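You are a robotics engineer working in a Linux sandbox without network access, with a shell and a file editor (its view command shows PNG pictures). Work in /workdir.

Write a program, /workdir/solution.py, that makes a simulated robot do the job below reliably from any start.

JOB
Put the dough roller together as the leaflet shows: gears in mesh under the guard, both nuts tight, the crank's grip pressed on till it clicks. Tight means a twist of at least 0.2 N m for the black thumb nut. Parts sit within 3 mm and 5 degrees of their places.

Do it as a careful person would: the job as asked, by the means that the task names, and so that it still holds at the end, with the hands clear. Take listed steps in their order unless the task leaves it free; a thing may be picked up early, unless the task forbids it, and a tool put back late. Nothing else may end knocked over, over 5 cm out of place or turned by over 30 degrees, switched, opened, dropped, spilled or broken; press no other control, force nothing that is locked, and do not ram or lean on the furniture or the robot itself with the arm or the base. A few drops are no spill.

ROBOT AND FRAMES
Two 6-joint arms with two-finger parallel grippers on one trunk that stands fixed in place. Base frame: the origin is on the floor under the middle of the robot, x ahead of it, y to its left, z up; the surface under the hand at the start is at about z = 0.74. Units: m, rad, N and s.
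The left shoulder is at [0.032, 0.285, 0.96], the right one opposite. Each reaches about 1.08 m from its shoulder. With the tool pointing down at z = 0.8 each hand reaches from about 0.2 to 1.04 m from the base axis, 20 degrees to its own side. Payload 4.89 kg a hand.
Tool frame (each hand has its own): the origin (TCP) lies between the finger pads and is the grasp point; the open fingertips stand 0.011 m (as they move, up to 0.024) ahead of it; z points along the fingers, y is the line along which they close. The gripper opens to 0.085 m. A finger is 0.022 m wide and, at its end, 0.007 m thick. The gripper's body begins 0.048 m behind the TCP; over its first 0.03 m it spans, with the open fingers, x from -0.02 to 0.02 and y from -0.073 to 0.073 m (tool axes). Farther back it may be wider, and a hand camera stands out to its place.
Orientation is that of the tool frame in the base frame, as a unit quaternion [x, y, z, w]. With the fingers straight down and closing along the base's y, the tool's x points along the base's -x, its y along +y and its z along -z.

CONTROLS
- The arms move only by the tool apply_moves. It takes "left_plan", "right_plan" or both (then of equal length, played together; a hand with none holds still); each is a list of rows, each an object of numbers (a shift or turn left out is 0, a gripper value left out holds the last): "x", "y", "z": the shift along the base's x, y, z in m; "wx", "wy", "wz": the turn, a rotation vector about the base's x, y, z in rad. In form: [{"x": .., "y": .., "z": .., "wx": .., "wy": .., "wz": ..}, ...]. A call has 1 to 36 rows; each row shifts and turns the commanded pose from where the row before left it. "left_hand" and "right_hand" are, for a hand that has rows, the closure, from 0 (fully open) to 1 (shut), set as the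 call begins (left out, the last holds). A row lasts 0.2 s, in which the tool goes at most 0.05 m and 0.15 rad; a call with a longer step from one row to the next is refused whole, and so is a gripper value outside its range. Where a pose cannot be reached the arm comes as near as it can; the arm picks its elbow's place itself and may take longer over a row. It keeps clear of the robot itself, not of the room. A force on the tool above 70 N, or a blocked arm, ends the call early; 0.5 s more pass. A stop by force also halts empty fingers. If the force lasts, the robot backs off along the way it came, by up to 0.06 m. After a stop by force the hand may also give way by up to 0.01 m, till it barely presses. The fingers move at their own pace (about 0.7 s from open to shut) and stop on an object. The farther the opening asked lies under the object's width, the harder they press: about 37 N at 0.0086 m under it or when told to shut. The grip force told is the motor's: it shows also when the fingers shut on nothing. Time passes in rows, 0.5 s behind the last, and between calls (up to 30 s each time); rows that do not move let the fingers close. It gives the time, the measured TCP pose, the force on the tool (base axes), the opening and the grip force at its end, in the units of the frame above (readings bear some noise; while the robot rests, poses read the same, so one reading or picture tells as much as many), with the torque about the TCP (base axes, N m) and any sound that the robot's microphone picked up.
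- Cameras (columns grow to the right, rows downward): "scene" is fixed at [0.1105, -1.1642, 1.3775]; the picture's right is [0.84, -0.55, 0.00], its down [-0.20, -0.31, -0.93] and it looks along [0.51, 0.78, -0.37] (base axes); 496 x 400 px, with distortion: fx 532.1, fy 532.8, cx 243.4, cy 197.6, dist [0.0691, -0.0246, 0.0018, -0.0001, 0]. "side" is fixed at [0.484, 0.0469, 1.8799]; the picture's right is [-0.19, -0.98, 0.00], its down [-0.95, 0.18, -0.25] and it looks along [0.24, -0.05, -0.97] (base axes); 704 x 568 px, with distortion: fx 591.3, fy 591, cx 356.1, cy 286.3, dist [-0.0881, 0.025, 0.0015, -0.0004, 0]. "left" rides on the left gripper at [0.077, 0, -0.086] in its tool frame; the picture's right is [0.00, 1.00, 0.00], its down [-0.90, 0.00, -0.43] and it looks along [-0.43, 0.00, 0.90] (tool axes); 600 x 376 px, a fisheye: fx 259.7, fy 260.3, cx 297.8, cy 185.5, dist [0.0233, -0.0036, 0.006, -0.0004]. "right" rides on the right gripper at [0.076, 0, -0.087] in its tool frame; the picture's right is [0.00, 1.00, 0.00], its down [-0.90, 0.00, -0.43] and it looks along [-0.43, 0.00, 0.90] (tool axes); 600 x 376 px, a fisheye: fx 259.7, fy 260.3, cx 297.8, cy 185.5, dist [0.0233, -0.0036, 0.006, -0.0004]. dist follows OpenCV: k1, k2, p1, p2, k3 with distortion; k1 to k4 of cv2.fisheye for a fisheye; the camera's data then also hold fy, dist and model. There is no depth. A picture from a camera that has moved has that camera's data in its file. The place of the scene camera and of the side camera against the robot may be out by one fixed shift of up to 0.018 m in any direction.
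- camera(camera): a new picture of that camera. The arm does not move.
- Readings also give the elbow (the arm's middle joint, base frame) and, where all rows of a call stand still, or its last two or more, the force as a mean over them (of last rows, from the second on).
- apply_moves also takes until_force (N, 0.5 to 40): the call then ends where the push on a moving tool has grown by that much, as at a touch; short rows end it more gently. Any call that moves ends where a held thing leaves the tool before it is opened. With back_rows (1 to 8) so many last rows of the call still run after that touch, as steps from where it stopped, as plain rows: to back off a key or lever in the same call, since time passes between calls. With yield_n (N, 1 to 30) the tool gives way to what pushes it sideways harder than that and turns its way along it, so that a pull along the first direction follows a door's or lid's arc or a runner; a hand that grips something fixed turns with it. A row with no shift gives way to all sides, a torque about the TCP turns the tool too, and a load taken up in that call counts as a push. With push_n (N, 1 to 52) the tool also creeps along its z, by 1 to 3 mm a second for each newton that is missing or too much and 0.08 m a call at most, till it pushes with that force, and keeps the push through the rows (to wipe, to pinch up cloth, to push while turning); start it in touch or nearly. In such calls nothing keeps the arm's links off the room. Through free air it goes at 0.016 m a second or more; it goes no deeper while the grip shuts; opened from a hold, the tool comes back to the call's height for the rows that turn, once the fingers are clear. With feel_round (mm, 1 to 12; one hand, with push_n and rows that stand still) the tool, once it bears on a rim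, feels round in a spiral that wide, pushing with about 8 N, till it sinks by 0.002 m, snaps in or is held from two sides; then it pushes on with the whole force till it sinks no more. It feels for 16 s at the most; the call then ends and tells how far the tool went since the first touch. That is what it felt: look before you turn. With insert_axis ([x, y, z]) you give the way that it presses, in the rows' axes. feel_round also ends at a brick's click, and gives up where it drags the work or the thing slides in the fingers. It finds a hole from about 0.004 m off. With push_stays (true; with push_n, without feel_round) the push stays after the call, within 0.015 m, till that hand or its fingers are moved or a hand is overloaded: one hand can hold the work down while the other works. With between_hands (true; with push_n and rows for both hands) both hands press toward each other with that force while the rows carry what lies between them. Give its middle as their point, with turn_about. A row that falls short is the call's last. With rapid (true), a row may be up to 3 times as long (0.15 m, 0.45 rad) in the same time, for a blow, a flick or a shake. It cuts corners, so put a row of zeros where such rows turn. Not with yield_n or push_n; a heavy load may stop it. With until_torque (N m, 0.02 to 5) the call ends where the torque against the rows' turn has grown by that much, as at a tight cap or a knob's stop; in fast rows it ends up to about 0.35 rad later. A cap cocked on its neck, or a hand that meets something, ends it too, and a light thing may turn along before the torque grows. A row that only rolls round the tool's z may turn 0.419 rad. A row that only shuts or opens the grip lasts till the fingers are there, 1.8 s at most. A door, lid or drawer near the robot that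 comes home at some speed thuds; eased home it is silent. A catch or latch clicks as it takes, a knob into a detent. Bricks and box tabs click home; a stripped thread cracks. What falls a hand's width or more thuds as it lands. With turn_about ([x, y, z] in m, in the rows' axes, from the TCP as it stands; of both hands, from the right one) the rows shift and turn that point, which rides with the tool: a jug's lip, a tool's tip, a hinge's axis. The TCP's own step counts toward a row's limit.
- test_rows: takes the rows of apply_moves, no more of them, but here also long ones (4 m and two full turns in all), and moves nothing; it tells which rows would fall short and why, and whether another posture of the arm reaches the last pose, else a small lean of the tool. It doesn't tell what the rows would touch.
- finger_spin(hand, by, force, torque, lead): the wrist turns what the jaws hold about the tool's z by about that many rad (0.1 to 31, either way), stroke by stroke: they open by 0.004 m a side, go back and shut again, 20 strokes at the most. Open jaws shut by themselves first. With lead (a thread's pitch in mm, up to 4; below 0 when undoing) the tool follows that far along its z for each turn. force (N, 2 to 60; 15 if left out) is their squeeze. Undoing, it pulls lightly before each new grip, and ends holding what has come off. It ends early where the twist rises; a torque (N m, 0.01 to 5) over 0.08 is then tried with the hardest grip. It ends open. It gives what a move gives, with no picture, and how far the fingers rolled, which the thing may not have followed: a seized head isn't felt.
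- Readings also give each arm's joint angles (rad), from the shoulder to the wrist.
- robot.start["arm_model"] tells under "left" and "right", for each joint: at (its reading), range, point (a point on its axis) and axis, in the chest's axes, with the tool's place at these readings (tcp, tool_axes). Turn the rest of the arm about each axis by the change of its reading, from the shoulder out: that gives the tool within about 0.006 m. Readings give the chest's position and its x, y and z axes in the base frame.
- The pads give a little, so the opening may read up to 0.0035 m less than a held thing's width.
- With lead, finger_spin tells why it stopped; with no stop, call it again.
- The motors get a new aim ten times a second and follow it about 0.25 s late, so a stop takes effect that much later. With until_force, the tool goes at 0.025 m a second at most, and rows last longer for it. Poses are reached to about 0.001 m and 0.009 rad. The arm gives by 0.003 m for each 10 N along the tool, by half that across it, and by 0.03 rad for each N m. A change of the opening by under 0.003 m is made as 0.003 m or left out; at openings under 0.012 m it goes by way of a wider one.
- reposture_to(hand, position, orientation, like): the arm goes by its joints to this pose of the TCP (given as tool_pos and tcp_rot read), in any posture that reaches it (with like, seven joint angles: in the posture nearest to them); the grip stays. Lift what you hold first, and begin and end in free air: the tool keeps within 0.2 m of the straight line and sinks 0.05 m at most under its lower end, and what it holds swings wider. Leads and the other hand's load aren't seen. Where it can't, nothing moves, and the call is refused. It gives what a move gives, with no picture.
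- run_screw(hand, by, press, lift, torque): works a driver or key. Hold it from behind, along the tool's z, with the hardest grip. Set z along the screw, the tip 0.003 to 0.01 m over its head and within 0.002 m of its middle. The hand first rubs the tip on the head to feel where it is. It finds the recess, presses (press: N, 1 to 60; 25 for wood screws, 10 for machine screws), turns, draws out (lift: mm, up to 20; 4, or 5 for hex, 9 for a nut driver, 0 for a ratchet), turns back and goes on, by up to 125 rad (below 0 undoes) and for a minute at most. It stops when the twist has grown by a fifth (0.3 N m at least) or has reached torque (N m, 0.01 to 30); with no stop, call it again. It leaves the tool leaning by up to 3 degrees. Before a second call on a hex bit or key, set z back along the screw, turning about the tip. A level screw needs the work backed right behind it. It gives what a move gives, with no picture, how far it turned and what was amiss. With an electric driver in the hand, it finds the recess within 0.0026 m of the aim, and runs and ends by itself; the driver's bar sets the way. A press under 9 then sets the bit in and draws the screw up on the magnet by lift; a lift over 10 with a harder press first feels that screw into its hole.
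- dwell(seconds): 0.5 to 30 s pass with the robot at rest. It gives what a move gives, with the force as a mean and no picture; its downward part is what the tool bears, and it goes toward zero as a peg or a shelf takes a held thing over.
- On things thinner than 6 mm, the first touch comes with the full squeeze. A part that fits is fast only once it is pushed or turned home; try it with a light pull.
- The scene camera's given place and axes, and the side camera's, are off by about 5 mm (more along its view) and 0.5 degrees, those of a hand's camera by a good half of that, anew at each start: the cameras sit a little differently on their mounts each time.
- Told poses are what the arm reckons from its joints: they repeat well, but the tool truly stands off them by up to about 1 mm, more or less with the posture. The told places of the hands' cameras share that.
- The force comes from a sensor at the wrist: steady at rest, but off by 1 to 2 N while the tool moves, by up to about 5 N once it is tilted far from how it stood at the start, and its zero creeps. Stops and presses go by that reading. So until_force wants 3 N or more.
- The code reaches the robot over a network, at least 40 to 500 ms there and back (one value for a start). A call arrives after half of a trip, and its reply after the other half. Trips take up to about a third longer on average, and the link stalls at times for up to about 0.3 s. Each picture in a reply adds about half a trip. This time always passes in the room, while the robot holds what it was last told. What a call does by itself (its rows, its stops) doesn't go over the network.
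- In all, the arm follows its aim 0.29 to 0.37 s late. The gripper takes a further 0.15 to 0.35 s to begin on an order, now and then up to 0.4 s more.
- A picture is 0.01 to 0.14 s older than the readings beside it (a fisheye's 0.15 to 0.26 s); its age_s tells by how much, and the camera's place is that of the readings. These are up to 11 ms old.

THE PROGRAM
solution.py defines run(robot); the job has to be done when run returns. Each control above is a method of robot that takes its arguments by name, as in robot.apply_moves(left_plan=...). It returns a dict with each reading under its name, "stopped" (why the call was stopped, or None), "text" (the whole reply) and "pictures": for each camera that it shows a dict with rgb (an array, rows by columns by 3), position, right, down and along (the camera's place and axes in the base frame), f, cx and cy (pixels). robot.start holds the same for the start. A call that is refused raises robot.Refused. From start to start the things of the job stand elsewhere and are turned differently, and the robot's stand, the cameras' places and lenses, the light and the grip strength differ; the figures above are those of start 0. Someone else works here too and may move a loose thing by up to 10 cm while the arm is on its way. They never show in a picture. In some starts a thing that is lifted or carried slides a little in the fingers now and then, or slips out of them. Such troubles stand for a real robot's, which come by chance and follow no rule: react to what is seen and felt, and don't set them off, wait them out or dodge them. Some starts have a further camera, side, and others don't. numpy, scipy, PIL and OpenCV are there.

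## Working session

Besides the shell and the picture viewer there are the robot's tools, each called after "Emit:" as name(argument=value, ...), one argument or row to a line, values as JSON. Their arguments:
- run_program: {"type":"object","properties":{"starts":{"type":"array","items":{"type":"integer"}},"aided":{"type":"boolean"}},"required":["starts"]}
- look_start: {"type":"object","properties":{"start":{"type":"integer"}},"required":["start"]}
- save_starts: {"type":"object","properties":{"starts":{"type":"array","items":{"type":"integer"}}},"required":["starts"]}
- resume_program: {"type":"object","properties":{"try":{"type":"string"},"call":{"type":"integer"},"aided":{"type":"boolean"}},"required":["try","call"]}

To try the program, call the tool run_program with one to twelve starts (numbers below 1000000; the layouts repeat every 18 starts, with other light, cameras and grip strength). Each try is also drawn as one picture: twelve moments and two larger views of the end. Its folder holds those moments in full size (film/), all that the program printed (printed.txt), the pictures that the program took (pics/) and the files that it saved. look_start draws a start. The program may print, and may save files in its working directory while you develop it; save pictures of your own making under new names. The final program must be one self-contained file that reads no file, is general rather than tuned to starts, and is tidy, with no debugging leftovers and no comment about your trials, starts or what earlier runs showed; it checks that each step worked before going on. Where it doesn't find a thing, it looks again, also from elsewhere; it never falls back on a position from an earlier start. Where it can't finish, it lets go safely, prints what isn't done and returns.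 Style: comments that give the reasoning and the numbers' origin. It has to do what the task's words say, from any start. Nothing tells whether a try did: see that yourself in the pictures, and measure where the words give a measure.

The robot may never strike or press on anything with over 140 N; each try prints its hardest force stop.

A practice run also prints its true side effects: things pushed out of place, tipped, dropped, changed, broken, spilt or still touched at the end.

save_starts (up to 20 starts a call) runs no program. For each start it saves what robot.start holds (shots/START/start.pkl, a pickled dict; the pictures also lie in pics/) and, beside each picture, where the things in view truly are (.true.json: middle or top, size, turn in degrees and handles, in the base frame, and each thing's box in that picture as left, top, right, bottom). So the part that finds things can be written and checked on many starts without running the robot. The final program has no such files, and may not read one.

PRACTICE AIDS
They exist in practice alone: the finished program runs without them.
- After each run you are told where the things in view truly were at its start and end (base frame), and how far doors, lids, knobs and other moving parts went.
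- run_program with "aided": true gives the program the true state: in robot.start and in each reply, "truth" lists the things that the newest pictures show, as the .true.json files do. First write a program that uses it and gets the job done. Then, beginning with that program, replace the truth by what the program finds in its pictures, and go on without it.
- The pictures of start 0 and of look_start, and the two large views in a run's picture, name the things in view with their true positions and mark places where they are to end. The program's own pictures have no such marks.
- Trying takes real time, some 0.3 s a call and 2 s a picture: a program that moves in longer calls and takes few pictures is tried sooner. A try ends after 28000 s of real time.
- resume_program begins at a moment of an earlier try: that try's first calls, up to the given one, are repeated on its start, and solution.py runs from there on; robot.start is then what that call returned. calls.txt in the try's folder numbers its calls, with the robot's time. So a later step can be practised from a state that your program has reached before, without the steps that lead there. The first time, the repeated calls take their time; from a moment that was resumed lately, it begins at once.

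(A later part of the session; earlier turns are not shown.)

```bash
cd /workdir; cat src/m_*; sed -n 600,640p runs/031_start75/calls.txt | cut -c1-260
```

```text
# ---------------------------------------------------------------------------------------------
# Looking
# ---------------------------------------------------------------------------------------------

class Eyes:
    """Finds the things, and measures them from close by."""

    # Each hand's looks over its own half of the table: x, |y|, and the tool's lean and roll.
    SURVEY = ((0.42, 0.42, 0, 0), (0.62, 0.46, 0, -70), (0.78, 0.38, 15, -130),
              (0.78, 0.1, 15, 140), (0.62, 0.12, 0, 60), (0.42, 0.1, 0, 0))
    # At this height the fingers pass well over the leaflet.
    SURVEY_HEIGHT = 1.12
    # Shares of a kind's clarity: above SURE it is the real thing, below DOUBTFUL it is not,
    # and from close by LIKELY is enough.
    SURE, LIKELY, DOUBTFUL = 0.75, 0.6, 0.4

    def __init__(self, arms, world, mover):
        self.arms, self.world, self.mover, self.kinds = arms, world, mover, world.kinds

    def _survey(self, attempt):
        views = []
        for hand, (x, y, lean, roll) in itertools.product(HANDS, self.SURVEY):
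            tool = shift(x, -y, self.SURVEY_HEIGHT) @ turn(EY, -lean) @ turn(EZ, -roll - 70 * attempt) @ DOWN
            with contextlib.suppress(Setback):
                self.mover.go(hand, MIRROR[hand] @ tool @ MIRROR[hand])
                views.append(self.mover.look(hand))
        return views

    def _beside_frame(self, attempt):
        """Steep views of the table on both sides of the frame, each time from somewhat elsewhere."""
        views = []
        for side, (x, y) in itertools.product((1, -1), ((-0.12, 0.18), (-0.1, 0.42), (0.14, 0.42), (0.14, 0.18))):
            target = self.world.frame.pose[:3, 3] + (x, side * (y + 0.08 * (attempt % 2)), 0)
            with contextlib.suppress(Setback):
                views.append(self.mover.look_at(target, 0.38, (70 - 10 * attempt, 85), unlike=views[-1:],
                                                through=self.world.things))
        return views

    def views_of(self, thing, count, distance, elevations, hands=HANDS, unlike=()):
        """Views of a thing by one hand, each from another side."""
        views = []
        through = [thing] + self.world.fitted * (thing is self.world.frame)
        for _ in range(count):
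            views.append(self.mover.look_at(thing.middle, distance, elevations, hands, [*unlike, *views], through))
            hands = (views[0].name,)
        return views

    def get_bearings(self):
        """Finds frame and leaflet, and calibrates the cameras on the frame. Returns the views."""
        world, unseen = self.world, self.world.unseen
        for attempt in range(3):
            world.things, world.unseen = [], unseen
            self.arms.mounts.update({hand: np.eye(4) for hand in HANDS})
            views = self._survey(attempt)
            for kind in (self.kinds.frame, self.kinds.leaflet):
                found = world.search(kind, Overhead(views, FLOOR, *world.AREA), [kind.first_rest], 4)
                world.things += [thing for thing in found[:1] if thing.quality > self.DOUBTFUL * kind.clarity]
            # A leaflet that three surveys do not show is not in the arms' way.
            if world.all(self.kinds.frame) and (world.all(self.kinds.leaflet) or attempt == 2):
                frame, world.unseen = world.frame, []
                close = [view for hand in HANDS[::-1] for view in self.views_of(frame, 6, 0.33, (40, 60, 80), (hand,))]
                frame.pose = calibrate(frame.kind.shape, frame.pose, close, world.items(frame), self.arms.mounts)
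                qualities = [judge(frame.kind, frame.pose, [view], world.items(frame))[0] for view in close]
                if np.percentile(qualities, 20) > self.LIKELY * frame.kind.clarity:
                    return views + close
        raise Setback("the frame is nowhere to be seen")

    def take_stock(self, views):
        """Finds all loose parts, and the boards that some of them lie on."""
        world, kinds = self.world, self.kinds
        for attempt in range(4):
            views = views[-24:] + (self._survey(attempt) if attempt == 2 else []) + self._beside_frame(attempt)
            overhead = Overhead(views, FLOOR, *world.AREA)
            for kind, count in kinds.stock:
                # Only the tall guard topples by itself; for the others that is a late resort.
                rests = [kind.first_rest] + (kind.rests if kind is kinds.guard or attempt > 1 else [])
                for thing in world.search(kind, overhead, rests, count + 3) if len(world.all(kind)) < count else ():
                    if len(world.all(kind)) < count and thing.quality > self.DOUBTFUL * kind.clarity:
                        world.things.append(thing)
                        if thing.quality < self.SURE * kind.clarity and not self._confirm(thing, rests):
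                            world.things.remove(thing)
            missing = [kind.name for kind, count in kinds.stock if len(world.all(kind)) < count]
            if not missing:
                self._tell_rollers(views)
                self._find_boards(overhead)
                world.mark_bounds()
                return
        raise Setback("not found: " + ", ".join(missing))

    def _tell_rollers(self, views):
        """The drive roller is the one that shows more of a hexagon beyond its shaft."""
        def lead(thing):
            others = self.world.items(thing)
            best = best_views(thing.kind, thing.pose, views, others, 8)
            drive, top = (judge(kind, thing.pose, best, others)[1] for kind in (self.kinds.drive, self.kinds.top))
            return drive - top
        max(self.world.all(self.kinds.top), key=lead).kind = self.kinds.drive

    def _find_boards(self, overhead):
        """The boards are mostly hidden, so the parts on them hint at where they are."""
        world, kinds = self.world, self.kinds
        drive, top, plate = (grounded(world.all(kind)[0].pose) for kind in (kinds.drive, kinds.top, kinds.plate))
        hints = {kinds.rack: [T @ shift(y=y) for T in (drive, top) for y in (-0.036, 0.036)],
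                 kinds.board: [plate @ S @ shift(0.045) for S in kinds.plate.turns]}
        for kind, poses in hints.items():
            world.things += world.search(kind, overhead, [kind.first_rest], 2, hints=map(grounded, poses))[:1]

    def _close_views(self, thing):
        return self.views_of(thing, 2, 0.25 + 0.6 * thing.kind.shape.radius, (50, 70))

    def _confirm(self, thing, rests):
        try:
            return self.measure(thing, self._close_views(thing), 8, rests)
        except Setback:
            return False

    def measure(self, thing, views, off, rests=None):
        """Fits a thing that lies on the table, within off (mm); tells whether the views bear it out."""
        kind, T, rests = thing.kind, thing.pose, rests or [thing.kind.first_rest, *thing.kind.rests]
        if thing is self.world.frame:
            T, rests = grounded(T), ()
        # Earlier views count for no more than one good new one, in case they were misread.
        T, quality, lead = refine(kind, T, views, self.world.items(thing), off, rests,
                                  4 if thing.fallen else 0.15, min(thing.lead, 30))
        if quality > self.LIKELY * kind.clarity:
            self.world.move(thing, T)
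            thing.lead = lead
        return quality > self.LIKELY * kind.clarity

    def _gone(self, thing, views):
        """Whether a thing is missing from its place, as far as the views show that place well."""
        kind, others = thing.kind, self.world.items(thing)
        points = apply(thing.pose, some(kind.patches[0][1], 20))
        views = [view for view in views if view.worth > 0.7 and view.pixels_per_metre(thing.middle) > 600
                 and view.free(points, others).mean() > 0.7]
        return bool(views) and refine(kind, thing.pose, views, others, 3)[1] < self.DOUBTFUL * kind.clarity

    def inspect(self, thing):
        """Measures a thing from close by, and finds whatever has been moved in its neighbourhood."""
        views = [] if thing.fallen else self._close_views(thing)
        if thing.fallen or not self.measure(thing, views, 8):
            views = self.find_again(thing)
        if thing.kind in (self.kinds.drive, self.kinds.top):
            rolls = np.arange(0, 360 / len(thing.kind.turns), 7.5)
            thing.pose = fit_roll(thing.kind, thing.pose, views, self.world.items(thing), rolls)
        for other in [self.world.frame, *self.world.loose]:
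            if other is not thing and self._gone(other, views):
                with contextlib.suppress(Setback):
                    self.find_again(other)

    def find_again(self, thing):
        """Looks for a thing round its last place, then everywhere. Returns close views of it."""
        world, kind, last = self.world, thing.kind, thing.pose
        without, views, thing.lead = [thing] + world.fitted * (thing is world.frame), [], 0

        def search(views, reach):
            area = (thing.middle[:2] - reach, thing.middle[:2] + reach) if reach else world.AREA
            found = world.search(kind, Overhead(views, FLOOR, *area), [kind.first_rest, *kind.rests], 8, without,
                                 [thing.pose], thing.fallen)
            return [other.pose for other in found if other.quality > self.DOUBTFUL * kind.clarity]

        for attempt in range(4):
            if attempt < 2:
                with contextlib.suppress(Setback):
                    views += self.views_of(thing, 3, 0.36, (60, 75, 88), unlike=views)
            else:
                views = self._survey(attempt) + self._beside_frame(attempt - 2)
            # If the first search was in vain, the part may have been knocked askew.
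            thing.fallen |= attempt > 0 and thing is not world.frame
            for T in search(views, 0.3 * (attempt < 2))[:3]:
                world.move(thing, T)
                with contextlib.suppress(Setback):
                    close = self._close_views(thing)
                    if thing.fallen:
                        # Only from close by does it show which of its sides a small part has come to lie on.
                        thing.pose = (search(close + views, kind.shape.radius + 0.05) + [T])[0]
                    if self.measure(thing, close, 8):
                        return close
                world.move(thing, last)
        raise Missing(f"the {kind.name} is nowhere to be seen")

    def hexagon_roll(self):
        """How far (degrees) the drive roller is turned from having a flat of its hexagon on top."""
        world, shape, views = self.world, Shape(hexagon(), step=1), []
        drive, rolls, supports = world.all(self.kinds.drive)[0], np.arange(-30, 30, 1.5), 0
        for distance in (0.19, 0.21, 0.23):
            target = apply(world.frame.pose @ DRIVE_SEAT, shape.middle + (-0.008, 0, 0))
            views.append(self.mover.look_at(target, distance, (30, 45, 60), unlike=views, through=[drive]))
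            # Each view has its own small error of place, so only the turns are pooled.
            self.locate_frame(views[-1])
            others, seat = world.items(drive), world.frame.pose @ DRIVE_SEAT
            poses = [fit(shape, seat @ turn(EX, roll), views[-1:], others, (1.5, 1, 1, 0.01, 0.3, 0.3),
                         (2, 1.5, 1, 0.7), seat[:3, :3]) for roll in rolls]
            supports += np.array([edge_support(shape, T, views[-1], others)[0].sum() for T in poses])
        return rolls[ndimage.gaussian_filter1d(supports, 2, mode="wrap").argmax()]

    def locate_frame(self, view):
        """Corrects the frame's pose to what this camera sees from this posture."""
        frame = self.world.frame
        others = self.world.items(frame)
        samples = len(view.visible_edges(frame.kind.shape, frame.pose, others)[0])
        # Its height and level give by as much as the arm's told pose may be off.
        give = 1.5, 1.5, 0.7, 0.07, 0.07, 0.3
        T = fit(frame.kind.shape, grounded(frame.pose), [view], others, give, (3, 2, 1, 0.7))
        matches = judge(frame.kind, T, [view], others)[0] > self.DOUBTFUL * frame.kind.clarity
        # Of some 1000 edge samples, a few do for a correction; it takes more to show that it has gone.
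        if samples > 200 and not matches:
            raise Setback("the frame is not where it was")
        if samples > 60 and matches:
            self.world.move(frame, T)

    def _fit_held(self, hand, views):
        """The held part's quality and pose in the views, and whether it may have slid in the fingers."""
        (thing, in_hand), tool = self.mover.loads[hand], views[0].tool
        kind, others = thing.kind, self.world.items(thing) + [self.mover.gripper(hand)]
        pads = shift(z=finger_lead(views[0].opening) - 0.01)
        pivot = (inverse(in_hand) @ pads)[:3, 3]

        def fitted(start, give, reaches):
            T = fit(kind.shape, tool @ start, views, others, give, reaches, tool[:3, :3], pivot)
            score = sum(credit(kind, T, view, others) for view in views)
            return score, judge(kind, T, views, others)[0] / kind.clarity, T

        # Between the pads it can shift and swing, but hardly go across them. Only two views fix all of that.
        give = (2, 0.5, 0.7, 1, 2, 1) if len(views) == 1 else (3, 1, 3, 1.5, 5, 1.5)
        score, quality, T = fitted(in_hand, give, (3, 2, 1, 0.7))
        slides = [pads @ at(x, 0, z) @ turn(EY, swing) @ inverse(pads)
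                  for x, z, swing in itertools.product((-6, 0, 6), (0, 5, 10), (-10, 0, 10))]
        rivals, around = [], tool @ in_hand
        # A long slide is followed from one best find to the next.
        for _ in range(3):
            rivals += [fitted(slide @ inverse(tool) @ around, (3, 0.5, 3, 1, 6, 1), (4, 3, 2, 1, 0.7))
                       for slide in slides]
            last, (best, _, around) = around, max(rivals, key=lambda rival: rival[0])
            if best < score + 10 or kind.misfit(last, around)[0] < 5 * MM:
                break
        _b = max(rivals, key=lambda rival: rival[0])  #DBG
        # With more freedom a fit is always a little better; a slide has to be clearly so by both measures.
        better = [rival for rival in rivals if rival[1] > quality + 0.08]
        plain = [rival for rival in better if rival[0] > score + 10 + 0.05 * abs(score)]
        _b = max(plain or better or [_b], key=lambda rival: rival[0]); L('  HELD', len(views), round(score), round(_b[0]), 'SLID' * bool(plain) or 'doubt' * bool(better), np.r_[1e3, 1e3, 1e3, 57.3, 57.3, 57.3] * (twist_between(T @ shift(*kind.shape.middle), _b[2] @ shift(*kind.shape.middle)) @ np.kron(np.eye(2), tool[:3, :3])), round(quality, 2), round(_b[1], 2))  #DBG
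        _, quality, T = max(plain, key=lambda rival: rival[0], default=(score, quality, T))
        return quality, T, bool(better)

    def _side_view(self, hand, view, bound_for):
        """The other hand's picture of what this one holds. Its camera is aligned on the frame as the
        first view shows that, so that the errors of both arms drop out."""
        frame, thing = self.world.frame, self.mover.loads[hand][0]
        points = apply(thing.pose, thing.kind.spheres[:, :3])
        postures = joints_for(hand, np.array([view.tool, bound_for]))
        side = self.mover.look_at(points, 0.2, (20, 35, 50), (OTHER[hand],), [view] * 3, [thing], postures)
        if unit(side.camera[:3, 3] - thing.middle) @ unit(view.camera[:3, 3] - thing.middle) > 0.85:
            raise Setback("the side view is too like the first")
        others = self.world.items(frame) + [self.mover.gripper(hand)]
        T = fit(frame.kind.shape, frame.pose, [side], others, (2, 2, 2, 0.15, 0.15, 0.3), (4, 3, 2, 1, 0.7))
        if judge(frame.kind, T, [side], others)[0] < self.DOUBTFUL * frame.kind.clarity:
            raise Setback("the side view does not show the frame")
        L('  side', side.n, (side.camera[:3, 3] - thing.middle) @ frame.pose[:3, :3] * 1e3, np.r_[1e3, 1e3, 1e3, 57.3, 57.3, 57.3] * twist_between(frame.pose, T))  #DBG
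        side.slack = inverse(side.camera) @ frame.pose @ inverse(T) @ side.camera
        return side

    def locate_held(self, hand, view, bound_for=None, twice=False):
        """Corrects the pose of the held part in the hand: it may have slid or swung between the pads.

        The hand's own camera cannot tell much about shifts along its line of sight. So if asked, or in
        doubt, the other hand looks too, clear of the tool's way to the pose that it is bound_for."""
        thing, _ = self.mover.loads[hand]
        quality, T, slid = self._fit_held(hand, [view])
        if bound_for is not None and (twice or slid or quality < self.LIKELY):
            with contextlib.suppress(Setback):
                quality, T, _ = self._fit_held(hand, [view, self._side_view(hand, view, bound_for)])
        if quality < self.DOUBTFUL:
            raise Setback(f"the {thing.kind.name} does not sit in the hand as it should")
        thing.pose = T
        self.mover.loads[hand] = thing, inverse(view.tool) @ T

    def crank_roll(self, crank, view):
        """How far (degrees) the crank, which sits on its hexagon, is turned from hanging straight down."""
        frame, others = self.world.frame.pose, self.world.items(crank)
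        known = roll_of(inverse(frame) @ crank.pose)
        rivals = [fit(crank.kind.shape, frame @ crank_seat(known + by), [view], others, (0.5, 0.3, 0.3, 4, 0.2, 0.2),
                      (3, 2, 1, 0.7), frame[:3, :3], (0, 0, 0)) for by in range(-9, 10, 3)]
        rolls = np.array([roll_of(inverse(frame) @ T) for T in rivals])
        qualities, weights = np.array([judge(crank.kind, T, [view], others) for T in rivals]).T
        L('  crank', round(known, 1), rolls, weights, qualities.max() / crank.kind.clarity)  #DBG
        # A view that hardly shows the crank's arm changes nothing.
        best = (weights - 0.5 * np.abs(rolls - known)).argmax()
        return rolls[best] if qualities[best] > self.LIKELY * crank.kind.clarity and weights[best] > 10 else known

    def refutes(self, view, thing):
        """Whether many edges that the view ought to show of a thing are missing, even some millimetres off."""
        shape, others = thing.kind.shape, self.world.items(thing)
        T = fit(shape, thing.pose, [view], others, (2, 2, 2, 1, 1, 1), (4, 3, 2, 1))
        return (edge_support(shape, T, view, others)[0] - 0.4).sum() < -30

    def view_of_fitted(self, thing, unlike):
        """A close view of the uppermost piece of a fitted part, from another side than the views in unlike."""
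        corners = apply(thing.pose, thing.kind.shape.corners)
        target = np.r_[thing.middle[:2], corners[:, 2].max()]
        # Low views show a part's height best, but the hand cannot come down to those near the table.
        elevations = (25, 40) if target[2] > FLOOR + 0.1 else (40, 55, 75)
        return self.mover.look_at(target, 0.24, elevations, unlike=unlike, through=[thing])

    def locate_fitted(self, thing, view, seats):
        """Fits a part on the frame, starting from each of the seats; notes the best pose and returns its quality."""
        frame, others = self.world.frame.pose, self.world.items(thing)
        rivals = [frame @ seat for seat in seats]
        # The second fit lets a rival get all the way from a seat that is some millimetres off.
        for reaches in ((3, 2, 1), (1.5, 1, 0.7)):
            rivals = [fit(thing.kind.shape, T, [view], others, (1, 1, 1, 3, 1, 1), reaches, frame[:3, :3])
                      for T in rivals]
        qualities, weights = np.array([judge(thing.kind, T, [view], others) for T in rivals]).T
        # The first seat is the expected one: another has to be clearly better, the more so if it is turned.
        turns = np.array([gap_between(seat, seats[0])[1] for seat in seats])
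        best = (weights - 3 * (np.arange(len(seats)) > 0) - turns).argmax()
        self.world.move(thing, rivals[best])
        # A pose that is nearly hidden may match well by chance.
        return qualities[best] * ramp(weights[best], 0, 12)
600 2217.4 s apply_moves
601 2220.3 s apply_moves
602 2222.7 s apply_moves
603 2223.2 s camera
604 2231.6 s apply_moves
605 2234.3 s apply_moves
606 2242.7 s apply_moves
607 2244.8 s apply_moves
608 2245.3 s camera
609 2247.7 s apply_moves
610 2251.1 s apply_moves
611 2253.8 s apply_moves
612 2259.2 s apply_moves
613 2261.7 s apply_moves
614 2263.4 s apply_moves
615 2263.9 s camera
616 2267.7 s apply_moves
617 2271.9 s apply_moves
618 2274.9 s apply_moves
619 2278.1 s apply_moves
620 2281.3 s apply_moves
621 2284.4 s apply_moves
622 2288.7 s apply_moves
623 2291.7 s apply_moves
624 2295.7 s apply_moves
625 2298.7 s apply_moves
626 2302.0 s apply_moves
627 2305.2 s apply_moves
628 2311.5 s apply_moves
```

```bash
cd /workdir; cat dev/debug.py; cat dev/build.sh; cat dev/lg.sh; tail -22 runs/031_start75/log.txt | cut -c1-300; ls runs/031_start75 | grep -E "^(s_|v_6)"
```

```text
# ---- development harness ----
import pickle, time, os, traceback
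np.set_printoptions(precision=2, suppress=True, linewidth=200)
_LOG = open('log.txt', 'w'); _N = [0]; _J = []
def L(*a):
    print(f'[{_N[0]}]', *a, file=_LOG); _LOG.flush()
def _tw(A, B, axes=np.eye(3)):
    t = twist_between(A, B); return f'{t[:3] @ axes * 1e3} {np.degrees(t[3:] @ axes)}'
def _overlay(v, items, target=None, span=None, N=420, others=(), gamma=.75):
    eye = v.camera[:3, 3]
    if target is None: target = apply(items[0][1], items[0][0].middle)
    if span is None: span = max(items[0][0].radius * 2.3, .07)
    d = unit(target - eye); up = -v.camera[:3, 1]
    r = unit(np.cross(d, up)); dn = np.cross(d, r); g = (np.arange(N) - N / 2 + .5) * span / N
    uv = v.project(target + g[None, :, None] * r + g[:, None, None] * dn).astype(np.float32)
    im = cv2.remap(v.rgb, uv[..., 0], uv[..., 1], cv2.INTER_CUBIC); im = np.ascontiguousarray((255 * (im / 255.) ** gamma).astype(np.uint8)[..., ::-1])
    for k, (sh, T) in enumerate(items):
        P, _ = v.visible_edges(sh, T, [o for o in list(items) + list(others) if o[1] is not T]); Y = apply(T, P) - eye
        s = np.linalg.norm(target - eye) / np.maximum(Y @ d, 1e-3); q = np.c_[(Y @ r) * s, (Y @ dn) * s] * N / span + N / 2 - .5
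        for x in q[(np.abs(q) < 2 * N).all(1)]: cv2.circle(im, tuple(int(a) for a in x * 16), 15, [(0, 255, 0), (255, 0, 255)][min(k, 1)], -1, cv2.LINE_AA, 4)
    return im
def _shot(tag, v, thing):
    W = _J[0].world
    im = _overlay(v, [(thing.kind.shape, thing.pose), (W.frame.kind.shape, W.frame.pose)][:1 + (thing is not W.frame)], others=W.items(thing, W.frame))
    cv2.putText(im, f'{v.n} {tag}', (5, 18), 0, .6, (0, 255, 255), 2); cv2.imwrite(f'o_{v.n:03d}_{tag}.jpg', im)
class _Proxy:
    def __init__(s, robot): s.r = robot; s.Refused = robot.Refused; s.start = robot.start
    def __getattr__(s, name):
        f = getattr(s.r, name)
        def g(**k):
            try: r = f(**k)
            except s.Refused as e:
                L('REFUSED', name, e); raise
            _N[0] += 1
            if name != 'camera':
                hs = [h for h in HANDS if h + '_plan' in k or k.get('hand') == h]
                opts = {a: b for a, b in k.items() if not a.endswith('_plan')}
                if opts or r['stopped'] or r.get('heard'):
                    L('   .', name[:5], len(k.get(hs[0] + '_plan', ())) if hs else '', opts, f"t={r['clock']}", *[f"F{np.array(r[h + '_wrist_force'])} M{np.array(r[h + '_moment'])} w{r[h + '_grip_width']*1e3:.1f}" for h in hs], (r['stopped'] or '')[:160], r.get('heard') or '')
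                if name != 'apply_moves' or 'push_n' in k: L('   TEXT', [x for x in r['text'].split('\n') if x[:4] not in ('left', 'righ', 'ches', 'cloc')])
            return r
        return g
def _wrap(cls, name):
    def deco(w):
        f = getattr(cls, name); setattr(cls, name, lambda *a, **k: w(f, *a, **k))
    return deco
_Q = [0, 0]; _judge = judge
def judge(*a):
    _Q[:] = _judge(*a); return tuple(_Q)
_refine = refine
def refine(*a, **k):
    r = _refine(*a, **k); _Q[0] = r[1]; return r
@_wrap(Arms, 'look')
def _(f, s, hand, known):
    v = f(s, hand, known); v.n = _N[0]
    pickle.dump((hand, v.tool, v.opening, _state()), open(f'v_{v.n:03d}.pkl', 'wb'))
    return v
@_wrap(Arms, 'settle')
def _(f, s, hand, goal, *a, **k):
    n = _N[0]; r = f(s, hand, goal, *a, **k); L('  settle', _N[0] - n, _tw(goal, s.tool(hand))); return r
@_wrap(Eyes, 'measure')
def _(f, s, thing, views, off, *a):
    T = thing.pose; r = f(s, thing, views, off, *a); L('  measure', thing.kind.name, [v.n for v in views], r, f'q{_Q[0]/thing.kind.clarity:.2f} lead{thing.lead:.0f}', _tw(T, thing.pose)); _shot('m', views[-1], thing); return r
@_wrap(Eyes, 'locate_frame')
def _(f, s, view, *a):
    T = s.world.frame.pose
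    try: return f(s, view, *a)
    finally: L('  frame', f'q{_Q[0]/s.world.frame.kind.clarity:.2f}', _tw(T, s.world.frame.pose, T[:3, :3]))
@_wrap(Eyes, 'locate_held')
def _(f, s, hand, view, *a, **k):
    thing, T = s.mover.loads[hand]
    try: return f(s, hand, view, *a, **k)
    finally:
        m = shift(*thing.kind.shape.middle); L('  held', f'q{_Q[0]/thing.kind.clarity:.2f}', _tw(T @ m, s.mover.loads[hand][1] @ m)); _shot('h', view, thing)
@_wrap(Eyes, '_fit_held')
def _(f, s, hand, views):
    q, T, plain = r = f(s, hand, views); thing = s.mover.loads[hand][0]; _Q[0] = q * thing.kind.clarity
    if len(views) > 1:
        old, thing.pose = thing.pose, T; _shot('s', views[1], thing); thing.pose = old
    return r
@_wrap(Handler, 'set_aside')
def _(f, s, thing, *a):
    L('SET ASIDE', thing.kind.name); return f(s, thing, *a)
@_wrap(Eyes, 'locate_fitted')
def _(f, s, thing, view, seats):
    views = [view]; T = s.world.frame.pose @ seats[0]; q = f(s, thing, view, seats); L('  fitted', thing.kind.name, f'q{q/thing.kind.clarity:.2f}', _tw(T, thing.pose, s.world.frame.pose[:3, :3]), 'seat', (inverse(s.world.frame.pose) @ thing.pose)[:3, 3] * 1e3); _shot('f', views[-1], thing); return q
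@_wrap(Job, 'note_roll')
def _(f, s, r):
    f(s, r); L('  crank roll', round(r, 1))
@_wrap(Eyes, 'hexagon_roll')
def _(f, *a):
    r = f(*a); L('  hexagon roll', round(r, 1)); return r
@_wrap(Eyes, 'find_again')
def _(f, s, thing):
    L('FIND AGAIN', thing.kind.name); T = thing.pose; r = f(s, thing); L('  found', _tw(T, thing.pose)); return r
@_wrap(Eyes, 'take_stock')
def _(f, s, *a):
    f(s, *a)
    for t in s.world.things: L('STOCK', t.kind.name, t.middle * 1e3, f'q{t.quality/t.kind.clarity:.2f}')
@_wrap(Handler, 'grab')
def _(f, s, hand, thing, j, play, *a, **k):
    grasp, width = thing.kind.grasps[j], thing.kind.widths[j]
    t = thing.pose @ grasp; L(' grab', hand, thing.kind.name, f'lean{np.degrees(np.arccos(-t[2, 2] * .99999)):.0f} w{width*1e3:.1f} play{play*1e3:.0f}', apply(grasp, EZ * finger_lead(width)) * 1e3); return f(s, hand, thing, j, play, *a, **k)
@_wrap(Handler, 'nudge')
def _(f, s, thing):
    T = thing.pose; F = s.world.frame.pose; L('NUDGE', thing.kind.name, apply(inverse(F), thing.middle) * 1e3); f(s, thing); L('  nudged', _tw(T, thing.pose, F[:3, :3]))
@_wrap(Handler, 'set_down')
def _(f, s, hand, stop):
    L(' set_down', hand, stop.pose[:3, 3] * 1e3); return f(s, hand, stop)
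@_wrap(Siting, 'choose')
def _(f, s):
    t = time.process_time(); site = f(s); L('SITE', 'stay' if site is None else _tw(s.world.frame.pose, site), f'cpu{time.process_time()-t:.0f}'); return site
@_wrap(Job, 'persist')
def _(f, s, step, *a):
    def logged(*a):
        pickle.dump(_state(), open(f's_{_N[0]:03d}.pkl', 'wb'))
        L('STEP', step.__name__, getattr(a[0], 'name', '') if a else '', f"t={s.arms.reading['clock']} cpu{time.process_time():.0f}")
        try: return step(*a)
        except Setback as e:
            L('SETBACK', str(e)[:200], '<', ' '.join(x.name for x in traceback.extract_tb(e.__traceback__) if x.name not in ('_', '<lambda>', 'logged')), '>'); _S.append(str(e)[:50]); raise
    if RESUME and a and a[0].filled and s.fast(a[0]): return
    return f(s, logged, *a)
_S = []
def _state():
    J = _J[0]; W = J.world; ix = W.things.index
    return dict(things=[(t.kind.name, t.pose, t.seat, t.fallen) for t in W.things], mounts=dict(J.arms.mounts), told=J.arms.told_mounts, bounds=W.bounds, aim=dict(J.arms.aim),
                places=[(ix(p.thing) if p.thing in W.things else None, p.seat) for p in J.places], loads={h: l and (ix(l[0]), l[1]) for h, l in J.mover.loads.items()}, grasps=dict(J.handler.grasps), tight=[J.places.index(p) for p in J.tight_nuts], sounds=list(J.arms.sounds))
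def _restore(J, st):
    W = J.world; K = {k.name: k for k in vars(J.kinds).values() if isinstance(k, Kind)}; W.unseen = []; W.things = []
    for n, T, seat, fallen in st['things']:
        t = Thing(K[n], T); t.seat, t.fallen = seat, fallen; W.things.append(t)
    J.arms.mounts.update(st['mounts']); J.arms.told_mounts = st['told']; W.bounds = st['bounds']; J.arms.aim.update(st['aim']); J.handler.grasps.update(st['grasps'])
    for p, (i, seat) in zip(J.places, st['places']): p.thing, p.seat = None if i is None else W.things[i], seat
    J.tight_nuts = [J.places[k] for k in st.get('tight', (8, 9))]; J.arms.sounds = st.get('sounds', [])
    for h, l in st['loads'].items(): J.mover.loads[h] = l and (W.things[l[0]], l[1])
@_wrap(Job, '__init__')
def _(f, s, robot):
    f(s, robot); _J[:] = [s]
    if RESUME:
        _restore(s, pickle.load(open(RESUME, 'rb'))); _N[0] = int(RESUME.split('_')[-1][:-4]); s.prepare = lambda: None
        if s.world.fitted: Siting.arrange = lambda s: None
_run = run
def run(robot):
    try: _run(_Proxy(robot))
    except Exception:
        L(traceback.format_exc()); print(traceback.format_exc()[-600:])
    J = _J[0]; L('END', f"t={J.arms.reading['clock']} cpu{time.process_time():.0f}", J.arms.sounds); pickle.dump(_state(), open(f's_{_N[0]:03d}.pkl', 'wb'))
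    print('calls', _N[0], 'setbacks', _S)
RESUME = None
#!/bin/sh
# build.sh            final program;  build.sh -d [state.pkl] [more files]   with the harness
cd /workdir
if [ "$1" = "-d" ]; then shift; cat src/*.py dev/debug.py > solution.py
  case "$1" in *.pkl) echo "RESUME = '$(realpath $1)'" >> solution.py; shift;; esac
  for f in "$@"; do cat $f >> solution.py; done
else cat src/*.py "$@" | grep -v "#DBG" > solution.py; fi
python3 -m py_compile solution.py && rm -rf __pycache__
#!/bin/sh
# lg.sh RUN FROM TO : the log without the routine lines
awk -v a=${2:-0} -v b=${3:-99999} '{n=substr($1,2)+0} n>=a&&n<=b' $( [ -d /workdir/runs/$1 ] && echo /workdir/runs/$1/log.txt || ls /workdir/runs/$1*/log.txt | head -1) | grep -v "apply [0-9]* {'.*_hand'" | grep -v "{'until_force': \(7.0\|20\)}.* w[0-9.]*  $" | sed 's/the force on the tool changed by as much as was asked.*/FORCE/; s/until_force/uf/; s/  */ /g' | cut -c1-${4:-210}
[594]    . apply 3 {} t=2197.5 F[ -3.5 -18.9  -0.2] M[-0.27  0.16 -0.03] w0.0  snap
[594]   push 18.8 [12.03  2.02 -0.95] [-5.5  3.4 29.2] True
[595]   push 22.3 [12.22  2.07 -0.95] [-5.6  3.7 29.1] True
[596]   push 25.1 [12.29  1.78 -0.95] [-5.2  3.8 29.1] True
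[601]    . apply 5 {'right_hand': 0.4117647058823529} t=2220.3 F[ 0.6 -0.1 -0.4] M[ 0.    0.08 -0.01] w50.0  
[603]   frame q0.70 [-0.04  0.24 -0.28] [-0.   -0.   -0.03]
[603]   fitted crank grip q0.94 [-0.03 -1.25  0.19] [ 0.   -0.41 -0.29] seat [-104.03   -6.05   30.46]
[603]   crank roll -5.0
[603]  grab left crank grip lean16 w22.9 play9 [ 8.69  0.   35.67]
[605]    . apply 5 {'left_hand': 0.5188235294117647} t=2234.3 F[-0.1  1.   0.6] M[-0.15 -0.01  0.01] w40.8  
[608]   frame q0.71 [ 0.35 -0.02  0.  ] [-0.01 -0.   -0.01]
[609]    . apply 9 {'until_force': 7.0} t=2247.7 F[-0.5  0.5  0.2] M[-0.06 -0.08 -0.01] w40.8  
[610]    . apply 11 {'until_force': 7.0} t=2251.1 F[-0.3  0.4  0.8] M[-0.06 -0.08 -0.01] w40.8  
[611]    . apply 5 {'left_hand': 1.0} t=2253.8 F[-0.4  0.6  0.7] M[-0.1  -0.09  0.01] w22.7  
[612]   crank roll 0
[613]    . apply 5 {'left_hand': 0.5188235294117647} t=2261.7 F[-0.6  0.4  0.4] M[-0.04 -0.11 -0.02] w40.5  
[615]   frame q0.66 [-0.35  0.08 -0.09] [0.01 0.   0.04]
[615]   fitted crank grip q0.92 [-0.65  9.04  0.81] [ 6.   -0.52 -0.34] seat [-104.65    9.04   30.91]
[615]   crank roll 7.8
[615]  grab left crank grip lean17 w22.9 play9 [ 8.69  0.   35.67]
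[616] SETBACK the arm fell short of a pose < do straighten __enter__ gripping take grab go >
[628] END t=2311.5 cpu123 ['snap']
s_072.pkl
s_102.pkl
s_131.pkl
s_146.pkl
s_182.pkl
s_212.pkl
s_236.pkl
s_264.pkl
s_289.pkl
s_317.pkl
s_340.pkl
s_390.pkl
s_441.pkl
s_469.pkl
s_500.pkl
s_536.pkl
s_628.pkl
v_603.pkl
v_608.pkl
v_615.pkl
```

```bash
cd /workdir; cat src/n_* src/l_*
```

```text
# ---------------------------------------------------------------------------------------------
# Taking parts and setting them down
# ---------------------------------------------------------------------------------------------

class Handler:
    """Takes parts, sets them down on free spots, and turns them over there where that is needed."""

    # The lightest touch that the wrist's sensor tells from its own error in motion.
    TOUCH = 5.0

    def __init__(self, arms, world, mover, eyes):
        self.arms, self.world, self.mover, self.eyes = arms, world, mover, eyes
        # For each hand, the number of the grasp that it last took.
        self.grasps = {}
        # For each hand, a list of the stop at which it last took something; empty if that had fallen there.
        self.origins = {}

    def guarded(self, hand, goal, step=0.005, force=TOUCH + 2):
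        """A straight move that expects to meet nothing."""
        stopped = self.arms.slide(hand, goal, step, until_force=force)
        if stopped:
            raise Setback(stopped)

    def free_stops(self, thing, keep_out=()):
        """Stops for a thing on the few best free spots of the table, lying and turned every way."""
        world, kind, rests = self.world, thing.kind, thing.kind.rests
        items = world.items(thing)
        x, y = np.meshgrid(*(np.arange(low, high, 0.02) for low, high in zip(*world.AREA)))
        spots = np.c_[x.ravel(), y.ravel(), np.full(x.size, FLOOR)]
        spots = spots[world.inland(spots) > 0.6 * kind.shape.radius]
        room = np.min([shape.distance(apply(inverse(T), spots + height * EZ))
                       for shape, T in [*items, *keep_out] for height in (0.004, 0.025)], 0)
        room -= np.linalg.norm(np.ptp(apply(rests[0], kind.shape.corners), axis=0)[:2]) / 2
        # Good spots leave room for a leaning hand, and lie where both arms reach with ease.
        tools = moved(np.tile(DOWN, (len(spots), 1, 1)), spots + 0.05 * EZ)
        reach = sum(np.minimum(strain(joints_for(hand, tools)), 1.5) for hand in HANDS)
        costs = np.where(room > 0.012, reach - 40 * np.minimum(room, 0.09)
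                         + 3 * np.linalg.norm(spots[:, :2] - (0.55, 0), axis=1), np.inf)
        stops = []
        for _ in range(4):
            spot = spots[costs.argmin()]
            if np.isfinite(costs.min()):
                for rest in rests:
                    poses = []
                    for T in (shift(*spot) @ S @ rest for S in spun(EZ, 12)):
                        poses += [] if any(kind.alike(T, other) for other in poses) else [T]
                    stops += [Stop(kind, T, items).shun(self.mover.wariness) for T in poses]
            costs[np.linalg.norm(spots - spot, axis=1) < 0.12] = np.inf
        return stops

    def plan(self, thing, start, goal):
        """The first carry of the best chain from start to the goal, or None."""
        _, chain = best_chain(start.shun(self.mover.wariness), goal.shun(self.mover.wariness),
                              lambda _: self.free_stops(thing))
        return chain[0] if chain else None

    def grab(self, hand, thing, j, play, alone=True):
        """Closes the hand on a thing with its grasp j, after a last look at it from just before."""
        arms, back = self.arms, shift(z=-Stop.RUN_IN)
        grasp, width = thing.kind.grasps[j], thing.kind.widths[j]
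        if alone:
            self.mover.park(OTHER[hand])
        arms.open_to(hand, min(width + 2 * play, FULL_OPENING))
        self.mover.go(hand, thing.pose @ grasp @ back, alone)
        view, planned = self.mover.look(hand), thing.pose
        if thing is self.world.frame or thing.seat is not None:
            self.eyes.locate_frame(view)
        elif not self.eyes.measure(thing, [view], 3) or gap_between(thing.pose, planned)[1] > 25:
            self.mover.troubles.append(planned @ grasp)
            raise Setback(f"the {thing.kind.name} is not where it was")
        tool = thing.pose @ grasp
        try:
            self.guarded(hand, tool @ back)
            self.guarded(hand, tool)
            arms.open_to(hand, 0)
            if not self._spans(hand, thing.kind.spans[j]) or arms.opening(hand) > width + 2 * MM:
                raise Setback(f"the hand has not got the {thing.kind.name}")
        except Setback:
            self.mover.troubles.append(tool)
            self.withdraw(hand, width + 2 * play)
            raise

    def withdraw(self, hand, opening):
        """Opens the hand and draws it back along its fingers."""
        self.mover.loads[hand] = None
        self.arms.open_to(hand, min(opening, FULL_OPENING))
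        self.arms.slide(hand, self.arms.aim[hand] @ shift(z=-Stop.RUN_IN), 0.012)

    def take(self, thing, start, h, j):
        hand, kind = HANDS[h], thing.kind
        thing.pose, play = start.choice(h, j)
        self.grab(hand, thing, j, play)
        # The fingers centre and square the part; along their pads it stays as far off as the arm was.
        x, _, z = (inverse(thing.pose @ kind.grasps[j]) @ self.arms.tool(hand))[:3, 3]
        self.mover.loads[hand] = thing, shift(-x, 0, -z) @ inverse(kind.grasps[j])
        self.grasps[hand], self.origins[hand] = j, [] if thing.fallen else [start]
        thing.fallen, tool = False, self.arms.aim[hand]
        try:
            for by in start.way[::-1]:
                # The heaviest part weighs 5 N, and that counts as a push.
                self.guarded(hand, moved(tool, by), force=20)
        except Setback:
            if self.keeps(hand):
                # It has caught or turned in the fingers: it goes back, to be taken in another way.
                self.mover.troubles.append(tool)
                self.arms.slide(hand, tool, 0.005, until_force=self.TOUCH + 2)
                self.release(hand, play)
            raise

    def release(self, hand, play):
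        thing, in_hand = self.mover.loads[hand]
        thing.pose = self.arms.tool(hand) @ in_hand
        self.withdraw(hand, thing.kind.widths[self.grasps[hand]] + 2 * play)

    def set_down(self, hand, stop):
        thing, in_hand = self.mover.loads[hand]
        T, play = stop.choice(HANDS.index(hand), self.grasps[hand])
        self.mover.go(hand, moved(T, stop.way[0]) @ inverse(in_hand))
        with contextlib.suppress(Setback):
            self.eyes.locate_held(hand, self.mover.look(hand))
        tool = T @ inverse(self.mover.loads[hand][1])
        for by in stop.way:
            self.guarded(hand, moved(tool, by))
        self.arms.slide(hand, moved(tool, -0.004 * EZ), 0.0025, until_force=self.TOUCH)
        thing.fallen = not self.holds(hand)
        if not self.keeps(hand):
            raise Setback(f"the {thing.kind.name} has slipped")
        self.release(hand, play)
        thing.pose = T

    def set_aside(self, thing, keep_out):
        """Puts a part that is in the way on a free spot; tells whether there was one that it could be taken to."""
        self.eyes.inspect(thing)
        start = taking_stop(thing, self.world.items(thing)).shun(self.mover.wariness)
        _, chain = plan_carries(start, self.free_stops(thing, keep_out) or [start])
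        if not chain or chain[0][1] is start:
            return False
        _, stop, h, j = chain[0]
        self.take(thing, start, h, j)
        self.set_down(HANDS[h], stop)
        self.eyes.inspect(thing)
        return True

    def _nudges(self, thing):
        """The ways to push a part that the hand has room for: cost, hand, the tool's start and its shift."""
        world, kind, items = self.world, thing.kind, self.world.items(thing)
        points, obstacles = apply(thing.pose, kind.shape.corners), Obstacles(items)
        tips = Touch(list(nudging_tips(np.ptp(points[:, 2]) / MM)))
        for side in sideways(thing, items):
            ahead, way = unit(side), side + Touch.SHORT * MM * unit(side)
            behind = thing.middle + ((points - thing.middle) @ ahead).min() * ahead
            first = pose(axes_from(EZ, np.cross(EZ, ahead)), (*behind[:2], points[:, 2].min()))
            cost, chain = plan_carries(Stop(tips, first, world.items(), ()).shun(self.mover.wariness),
                                       [Stop(tips, moved(first, way), items, [-way])])
            if chain and world.inland(thing.middle + side) > min(0.03, world.inland(thing.middle)):
                # It should end where it can be taken, or at least with more room over it.
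                cost += min(Stop(kind, moved(thing.pose, side), items).cheapest()[0], 12)
                cost -= 100 * obstacles.clearance(np.r_[thing.middle + side + 0.09 * EZ, 0.05])
                yield cost, HANDS[chain[0][2]], first @ tips.grasps[chain[0][3]], way

    def nudge(self, thing):
        """Pushes a part that the fingers cannot get round to a more open spot, with the shut fingertips."""
        _, hand, tool, way = min(self._nudges(thing), key=lambda nudge: nudge[0], default=(None,) * 4)
        if hand is None:
            raise Setback(f"no hand can get at the {thing.kind.name}")
        self.mover.park(OTHER[hand])
        self.arms.open_to(hand, 0)
        self.mover.go(hand, tool @ shift(z=-Stop.RUN_IN))
        self.mover.troubles.append(tool)
        try:
            self.guarded(hand, tool)
            self.arms.slide(hand, moved(tool, way), 0.004, until_force=self.TOUCH + 3)
            thing.pose, thing.fallen = moved(thing.pose, (self.arms.tool(hand) - tool)[:3, 3]), True
            self.arms.slide(hand, tool, 0.008)
        finally:
            self.withdraw(hand, 0)

    def _spans(self, hand, width):
        """Whether the fingers are on something that wide. The pads give by up to 3.5 mm."""
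        return bool(self.arms.opening(hand) > max(width - 4.5 * MM, width / 2))

    def holds(self, hand):
        """Whether the hand has a load, and still has it as it took it."""
        load = self.mover.loads[hand]
        slipped = "left the tool" in str(self.arms.reading["stopped"])
        return bool(load) and not slipped and self._spans(hand, load[0].kind.spans[self.grasps[hand]])

    def keeps(self, hand):
        """Whether the hand has a load in any way: one that has slid may be caught again by a narrower part."""
        if self.mover.loads[hand] and not self.holds(hand):
            # The fingers may still be closing.
            self.arms.follow({hand: [self.arms.aim[hand]]}, rest=5)
        return bool(self.mover.loads[hand]) and self.arms.opening(hand) > 2 * MM

    def _resting_stops(self, hand):
        """The stops at which the held part can be let go: where it was taken, then the best free ones."""
        thing, h, j = self.mover.loads[hand][0], HANDS.index(hand), self.grasps[hand]
        origins = self.origins[hand] if self.holds(hand) else []
        for stop in origins + sorted(self.free_stops(thing), key=lambda stop: stop.best[h, j]):
            while np.isfinite(stop.best[h, j]) and not stop.settled(h, j):
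                pass
            if np.isfinite(stop.best[h, j]):
                yield stop

    def empty_hands(self):
        """After a setback: sets down what is still held, and notes what has fallen."""
        for hand in HANDS:
            for stop in itertools.islice(self._resting_stops(hand), 4) if self.keeps(hand) else ():
                with contextlib.suppress(Setback):
                    self.set_down(hand, stop)
                if not self.keeps(hand):
                    break
            if self.keeps(hand):
                raise Setback(f"the {self.mover.loads[hand][0].kind.name} cannot be set down")
            if self.mover.loads[hand]:
                thing, in_hand = self.mover.loads[hand]
                thing.pose, thing.fallen, self.mover.loads[hand] = self.arms.tool(hand) @ in_hand, True, None
                thing.pose = self.world.dropped(thing)

    def let_go(self, hand):
        """The last resort: lowers the held part right where it is until something bears it."""
        height = self.arms.aim[hand][2, 3] - FLOOR
        self.arms.slide(hand, moved(self.arms.aim[hand], -height * EZ), 0.004, until_force=self.TOUCH)
        self.release(hand, Stop.PLAYS[0])


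# ---------------------------------------------------------------------------------------------
# Choosing hands and grasps
# ---------------------------------------------------------------------------------------------

class Stop:
    """A pose at which a part is taken or let go, and what each grasp of each hand costs there.

    Costs start as lower bounds from reach and lean. The slow test for room is made on demand."""

    # The open hand comes and goes along its fingers, over this length.
    RUN_IN = 0.045
    # The gap on either side between the open fingers and the part: the widest that fits is used.
    PLAYS = 0.009, 0.004

    def __init__(self, kind, T, items, way=(0.045 * EZ,), liking=None):
        """way holds the shifts from T that the part comes through, the farthest first. liking gives
        further costs of tool poses. The other arm is parked meanwhile."""
        self.kind, self.pose, self.items, self.way = kind, T, items, np.reshape(way, (-1, 3))
        tools = (T @ kind.turns)[:, None] @ kind.grasps
        # The wrist would meet the table at more than 65 degrees from the vertical.
        upright = -tools[..., 2, 2]
        costs = np.where(upright > 0.42, kind.grasp_costs + 3 * (1 - upright), np.inf)
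        for width in np.unique(kind.widths):
            spheres = hand_spheres(width)
            lowest = (tools[..., 2, :3] @ spheres[:, :3].T - spheres[:, 3]).min(-1) + tools[..., 2, 3]
            costs[(kind.widths == width) & (lowest < FLOOR + MM)] = np.inf
        costs = costs + (liking(tools) if liking else 0)
        self.costs = np.array([costs + strain(joints_for(hand, tools)) for hand in HANDS], np.float32)
        self.best, self.plays = self.costs.min(1), {}

    def shun(self, wariness):
        """Adds the costs that wariness gives for the tool poses; returns the stop."""
        self.costs += wariness((self.pose @ self.kind.turns)[:, None] @ self.kind.grasps)
        self.best = self.costs.min(1)
        return self

    def obstacles(self):
        return {hand: Obstacles(self.items, stout_spheres(OTHER[hand], PARKED)) for hand in HANDS}

    def only(self, hand, other_at=PARKED):
        """Leaves the stop to one hand, while the other arm is in that posture; returns the stop."""
        self.obstacles[hand] = Obstacles(self.items, stout_spheres(OTHER[hand], other_at))
        self.costs[HANDS.index(OTHER[hand])] = np.inf
        self.best = self.costs.min(1)
        return self

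    def choice(self, h, j):
        """The cheapest variant of grasp j for hand h: the part's pose under its symmetry, and the play."""
        m = self.costs[h, :, j].argmin()
        return self.pose @ self.kind.turns[m], self.plays[h, m, j]

    def settled(self, h, j):
        """Whether the cost of this grasp is exact; if it is not, one more variant is tested."""
        m = self.costs[h, :, j].argmin()
        if (h, m, j) in self.plays:
            return True
        tool = self.pose @ self.kind.turns[m] @ self.kind.grasps[j]
        cost, self.plays[h, m, j] = self._crowding(HANDS[h], tool, self.kind.widths[j])
        self.costs[h, m, j] += cost
        self.best[h, j] = self.costs[h, :, j].min()
        return False

    def _crowding(self, hand, tool, width):
        obstacles = self.obstacles[hand]
        corners = np.r_[self.way, np.zeros((1, 3))]
        shifts = np.concatenate([np.linspace(a, b, 3, endpoint=False) for a, b in zip(corners, corners[1:])]
                                + [corners[-1:]])
        carried = np.array([moved(tool, by) for by in shifts])
        backed = np.array([tool @ shift(z=-back) for back in np.linspace(0, self.RUN_IN, 4)])
        gap = obstacles.clearance(placed(carried, hand_spheres(width)))
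        if gap > MM and obstacles.arm_clearance(hand, joints_for(hand, np.r_[carried[::3], backed[-1:]])) > 0.012:
            for play in self.PLAYS:
                open_gap = obstacles.clearance(placed(backed, hand_spheres(width + 2 * play)))
                if open_gap > (3 * MM if play > self.PLAYS[-1] else MM):
                    return 2 * (1 - ramp(min(gap, open_gap), 0, 7 * MM)) ** 2 + 0.3 * (play < self.PLAYS[0]), play
        return np.inf, 0.0

    def cheapest(self):
        """The cost, hand and grasp of the best way to hold the part here."""
        while True:
            h, j = np.unravel_index(self.best.argmin(), self.best.shape)
            if not np.isfinite(self.best[h, j]) or self.settled(h, j):
                return self.best[h, j], h, j


def passes(thing, items, shifts):
    """Whether a thing can go through these shifts. It may pass as close to the items as it lies, but no closer."""
    points = apply(thing.pose, np.r_[thing.kind.spheres[:, :3], thing.kind.patches[0][1]])
    swept = (points + np.reshape(shifts, (-1, 1, 3))).reshape(-1, 3)
    for shape, T in items:
        if np.linalg.norm(apply(T, shape.middle) - thing.middle) < shape.radius + thing.kind.shape.radius + 0.1:
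            now, then = (shape.distance(apply(inverse(T), cloud)).min() for cloud in (points, swept))
            if then < min(now - MM, 2 * MM):
                return False
    return True


def sideways(thing, items):
    """The level shifts by which a thing could slide, the short ones first."""
    for reach, S in itertools.product((0.025, 0.05), spun(EZ, 12)):
        if passes(thing, items, np.linspace(0, reach * S[:3, 0], 12) + MM * EZ):
            yield reach * S[:3, 0]


def taking_stop(thing, items):
    """The stop at which a loose part is taken: straight up, unless it has to be drawn from under something."""
    rise = np.linspace(0.004, 0.08, 20)[:, None] * EZ
    for side in () if passes(thing, items, rise) else sideways(thing, items):
        if passes(thing, items, side + rise):
            stop = Stop(thing.kind, thing.pose, items, [side + Stop.RUN_IN * EZ, side + MM * EZ])
            if np.isfinite(stop.cheapest()[0]):
                return stop
    return Stop(thing.kind, thing.pose, items)


class Touch:
    """Poses from which the shut fingertips can push on something, in the form of a kind's grasps."""

    # They stand this far (mm) short of the touch.
    SHORT = 5

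    def __init__(self, tips):
        self.grasps, self.turns = np.array(tips) @ shift(z=-finger_lead(0)), np.eye(4)[None]
        self.widths = self.grasp_costs = np.zeros(len(tips))


def nudging_tips(tall):
    """Fingertips that lean every way, just behind a thing that begins at the origin, along x, and is so tall (mm)."""
    end = MM * np.array(list(itertools.product((-11, 11), (-9.5, 9.5), (0, -8))))
    for height, lean, roll in itertools.product((3, 0.35 * tall, 0.7 * tall), (0, 20, 40, 58), range(0, 360, 90)):
        for side in range(0, 360 if lean else 90, 45):
            tip = turn(EZ, side) @ turn(EY, lean) @ DOWN @ turn(EZ, roll)
            x, _, z = apply(tip, end).T / MM
            yield at(-x.max() - Touch.SHORT, 0, height - z.min()) @ tip


# Setting a part down and taking it anew is worth this much awkwardness.
REGRASP_COST = 6.0


def plan_carries(start, goals, waysides=(), most=3):
    """The cheapest chain of carries from start to one of the goals, by way of the wayside stops.
    Returns its cost and a list of (from, to, hand, grasp), which is empty if there is no chain."""
    stops = [*goals, *waysides]
    table = np.array([stop.best for stop in stops]).reshape(len(stops), -1)
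    while True:
        # rests[k] holds, for each stop, the cost from there on with at most k more carries.
        rests = [np.where(np.arange(len(stops)) < len(goals), 0, np.inf)]
        for _ in range(most - 1 if waysides else 0):
            onward = (table + (table + rests[-1][:, None]).min(0)).min(1) + REGRASP_COST
            rests.append(np.minimum(rests[0], onward))
        chain, here, total = [], start, None
        for rest in rests[::-1]:
            costs = here.best.ravel() + table + rest[:, None]
            k, grasp = np.unravel_index(costs.argmin(), costs.shape)
            total = costs[k, grasp] if total is None else total
            if not np.isfinite(total):
                return total, []
            chain.append((here, stops[k], *np.unravel_index(grasp, here.best.shape)))
            here = stops[k]
            if k < len(goals):
                break
        if all(stop.settled(h, j) for *ends, h, j in chain for stop in ends):
            return total, chain
        for _, stop, _, _ in chain:
            table[stops.index(stop)] = stop.best.ravel()


def best_chain(start, goal, waysides):
    """The same for one goal. waysides(kind) gives the wayside stops; it is only asked if they might help."""
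    cost, chain = plan_carries(start, [goal])
    return (cost, chain) if cost < 1.5 * REGRASP_COST else plan_carries(start, [goal], waysides(start.kind))
```

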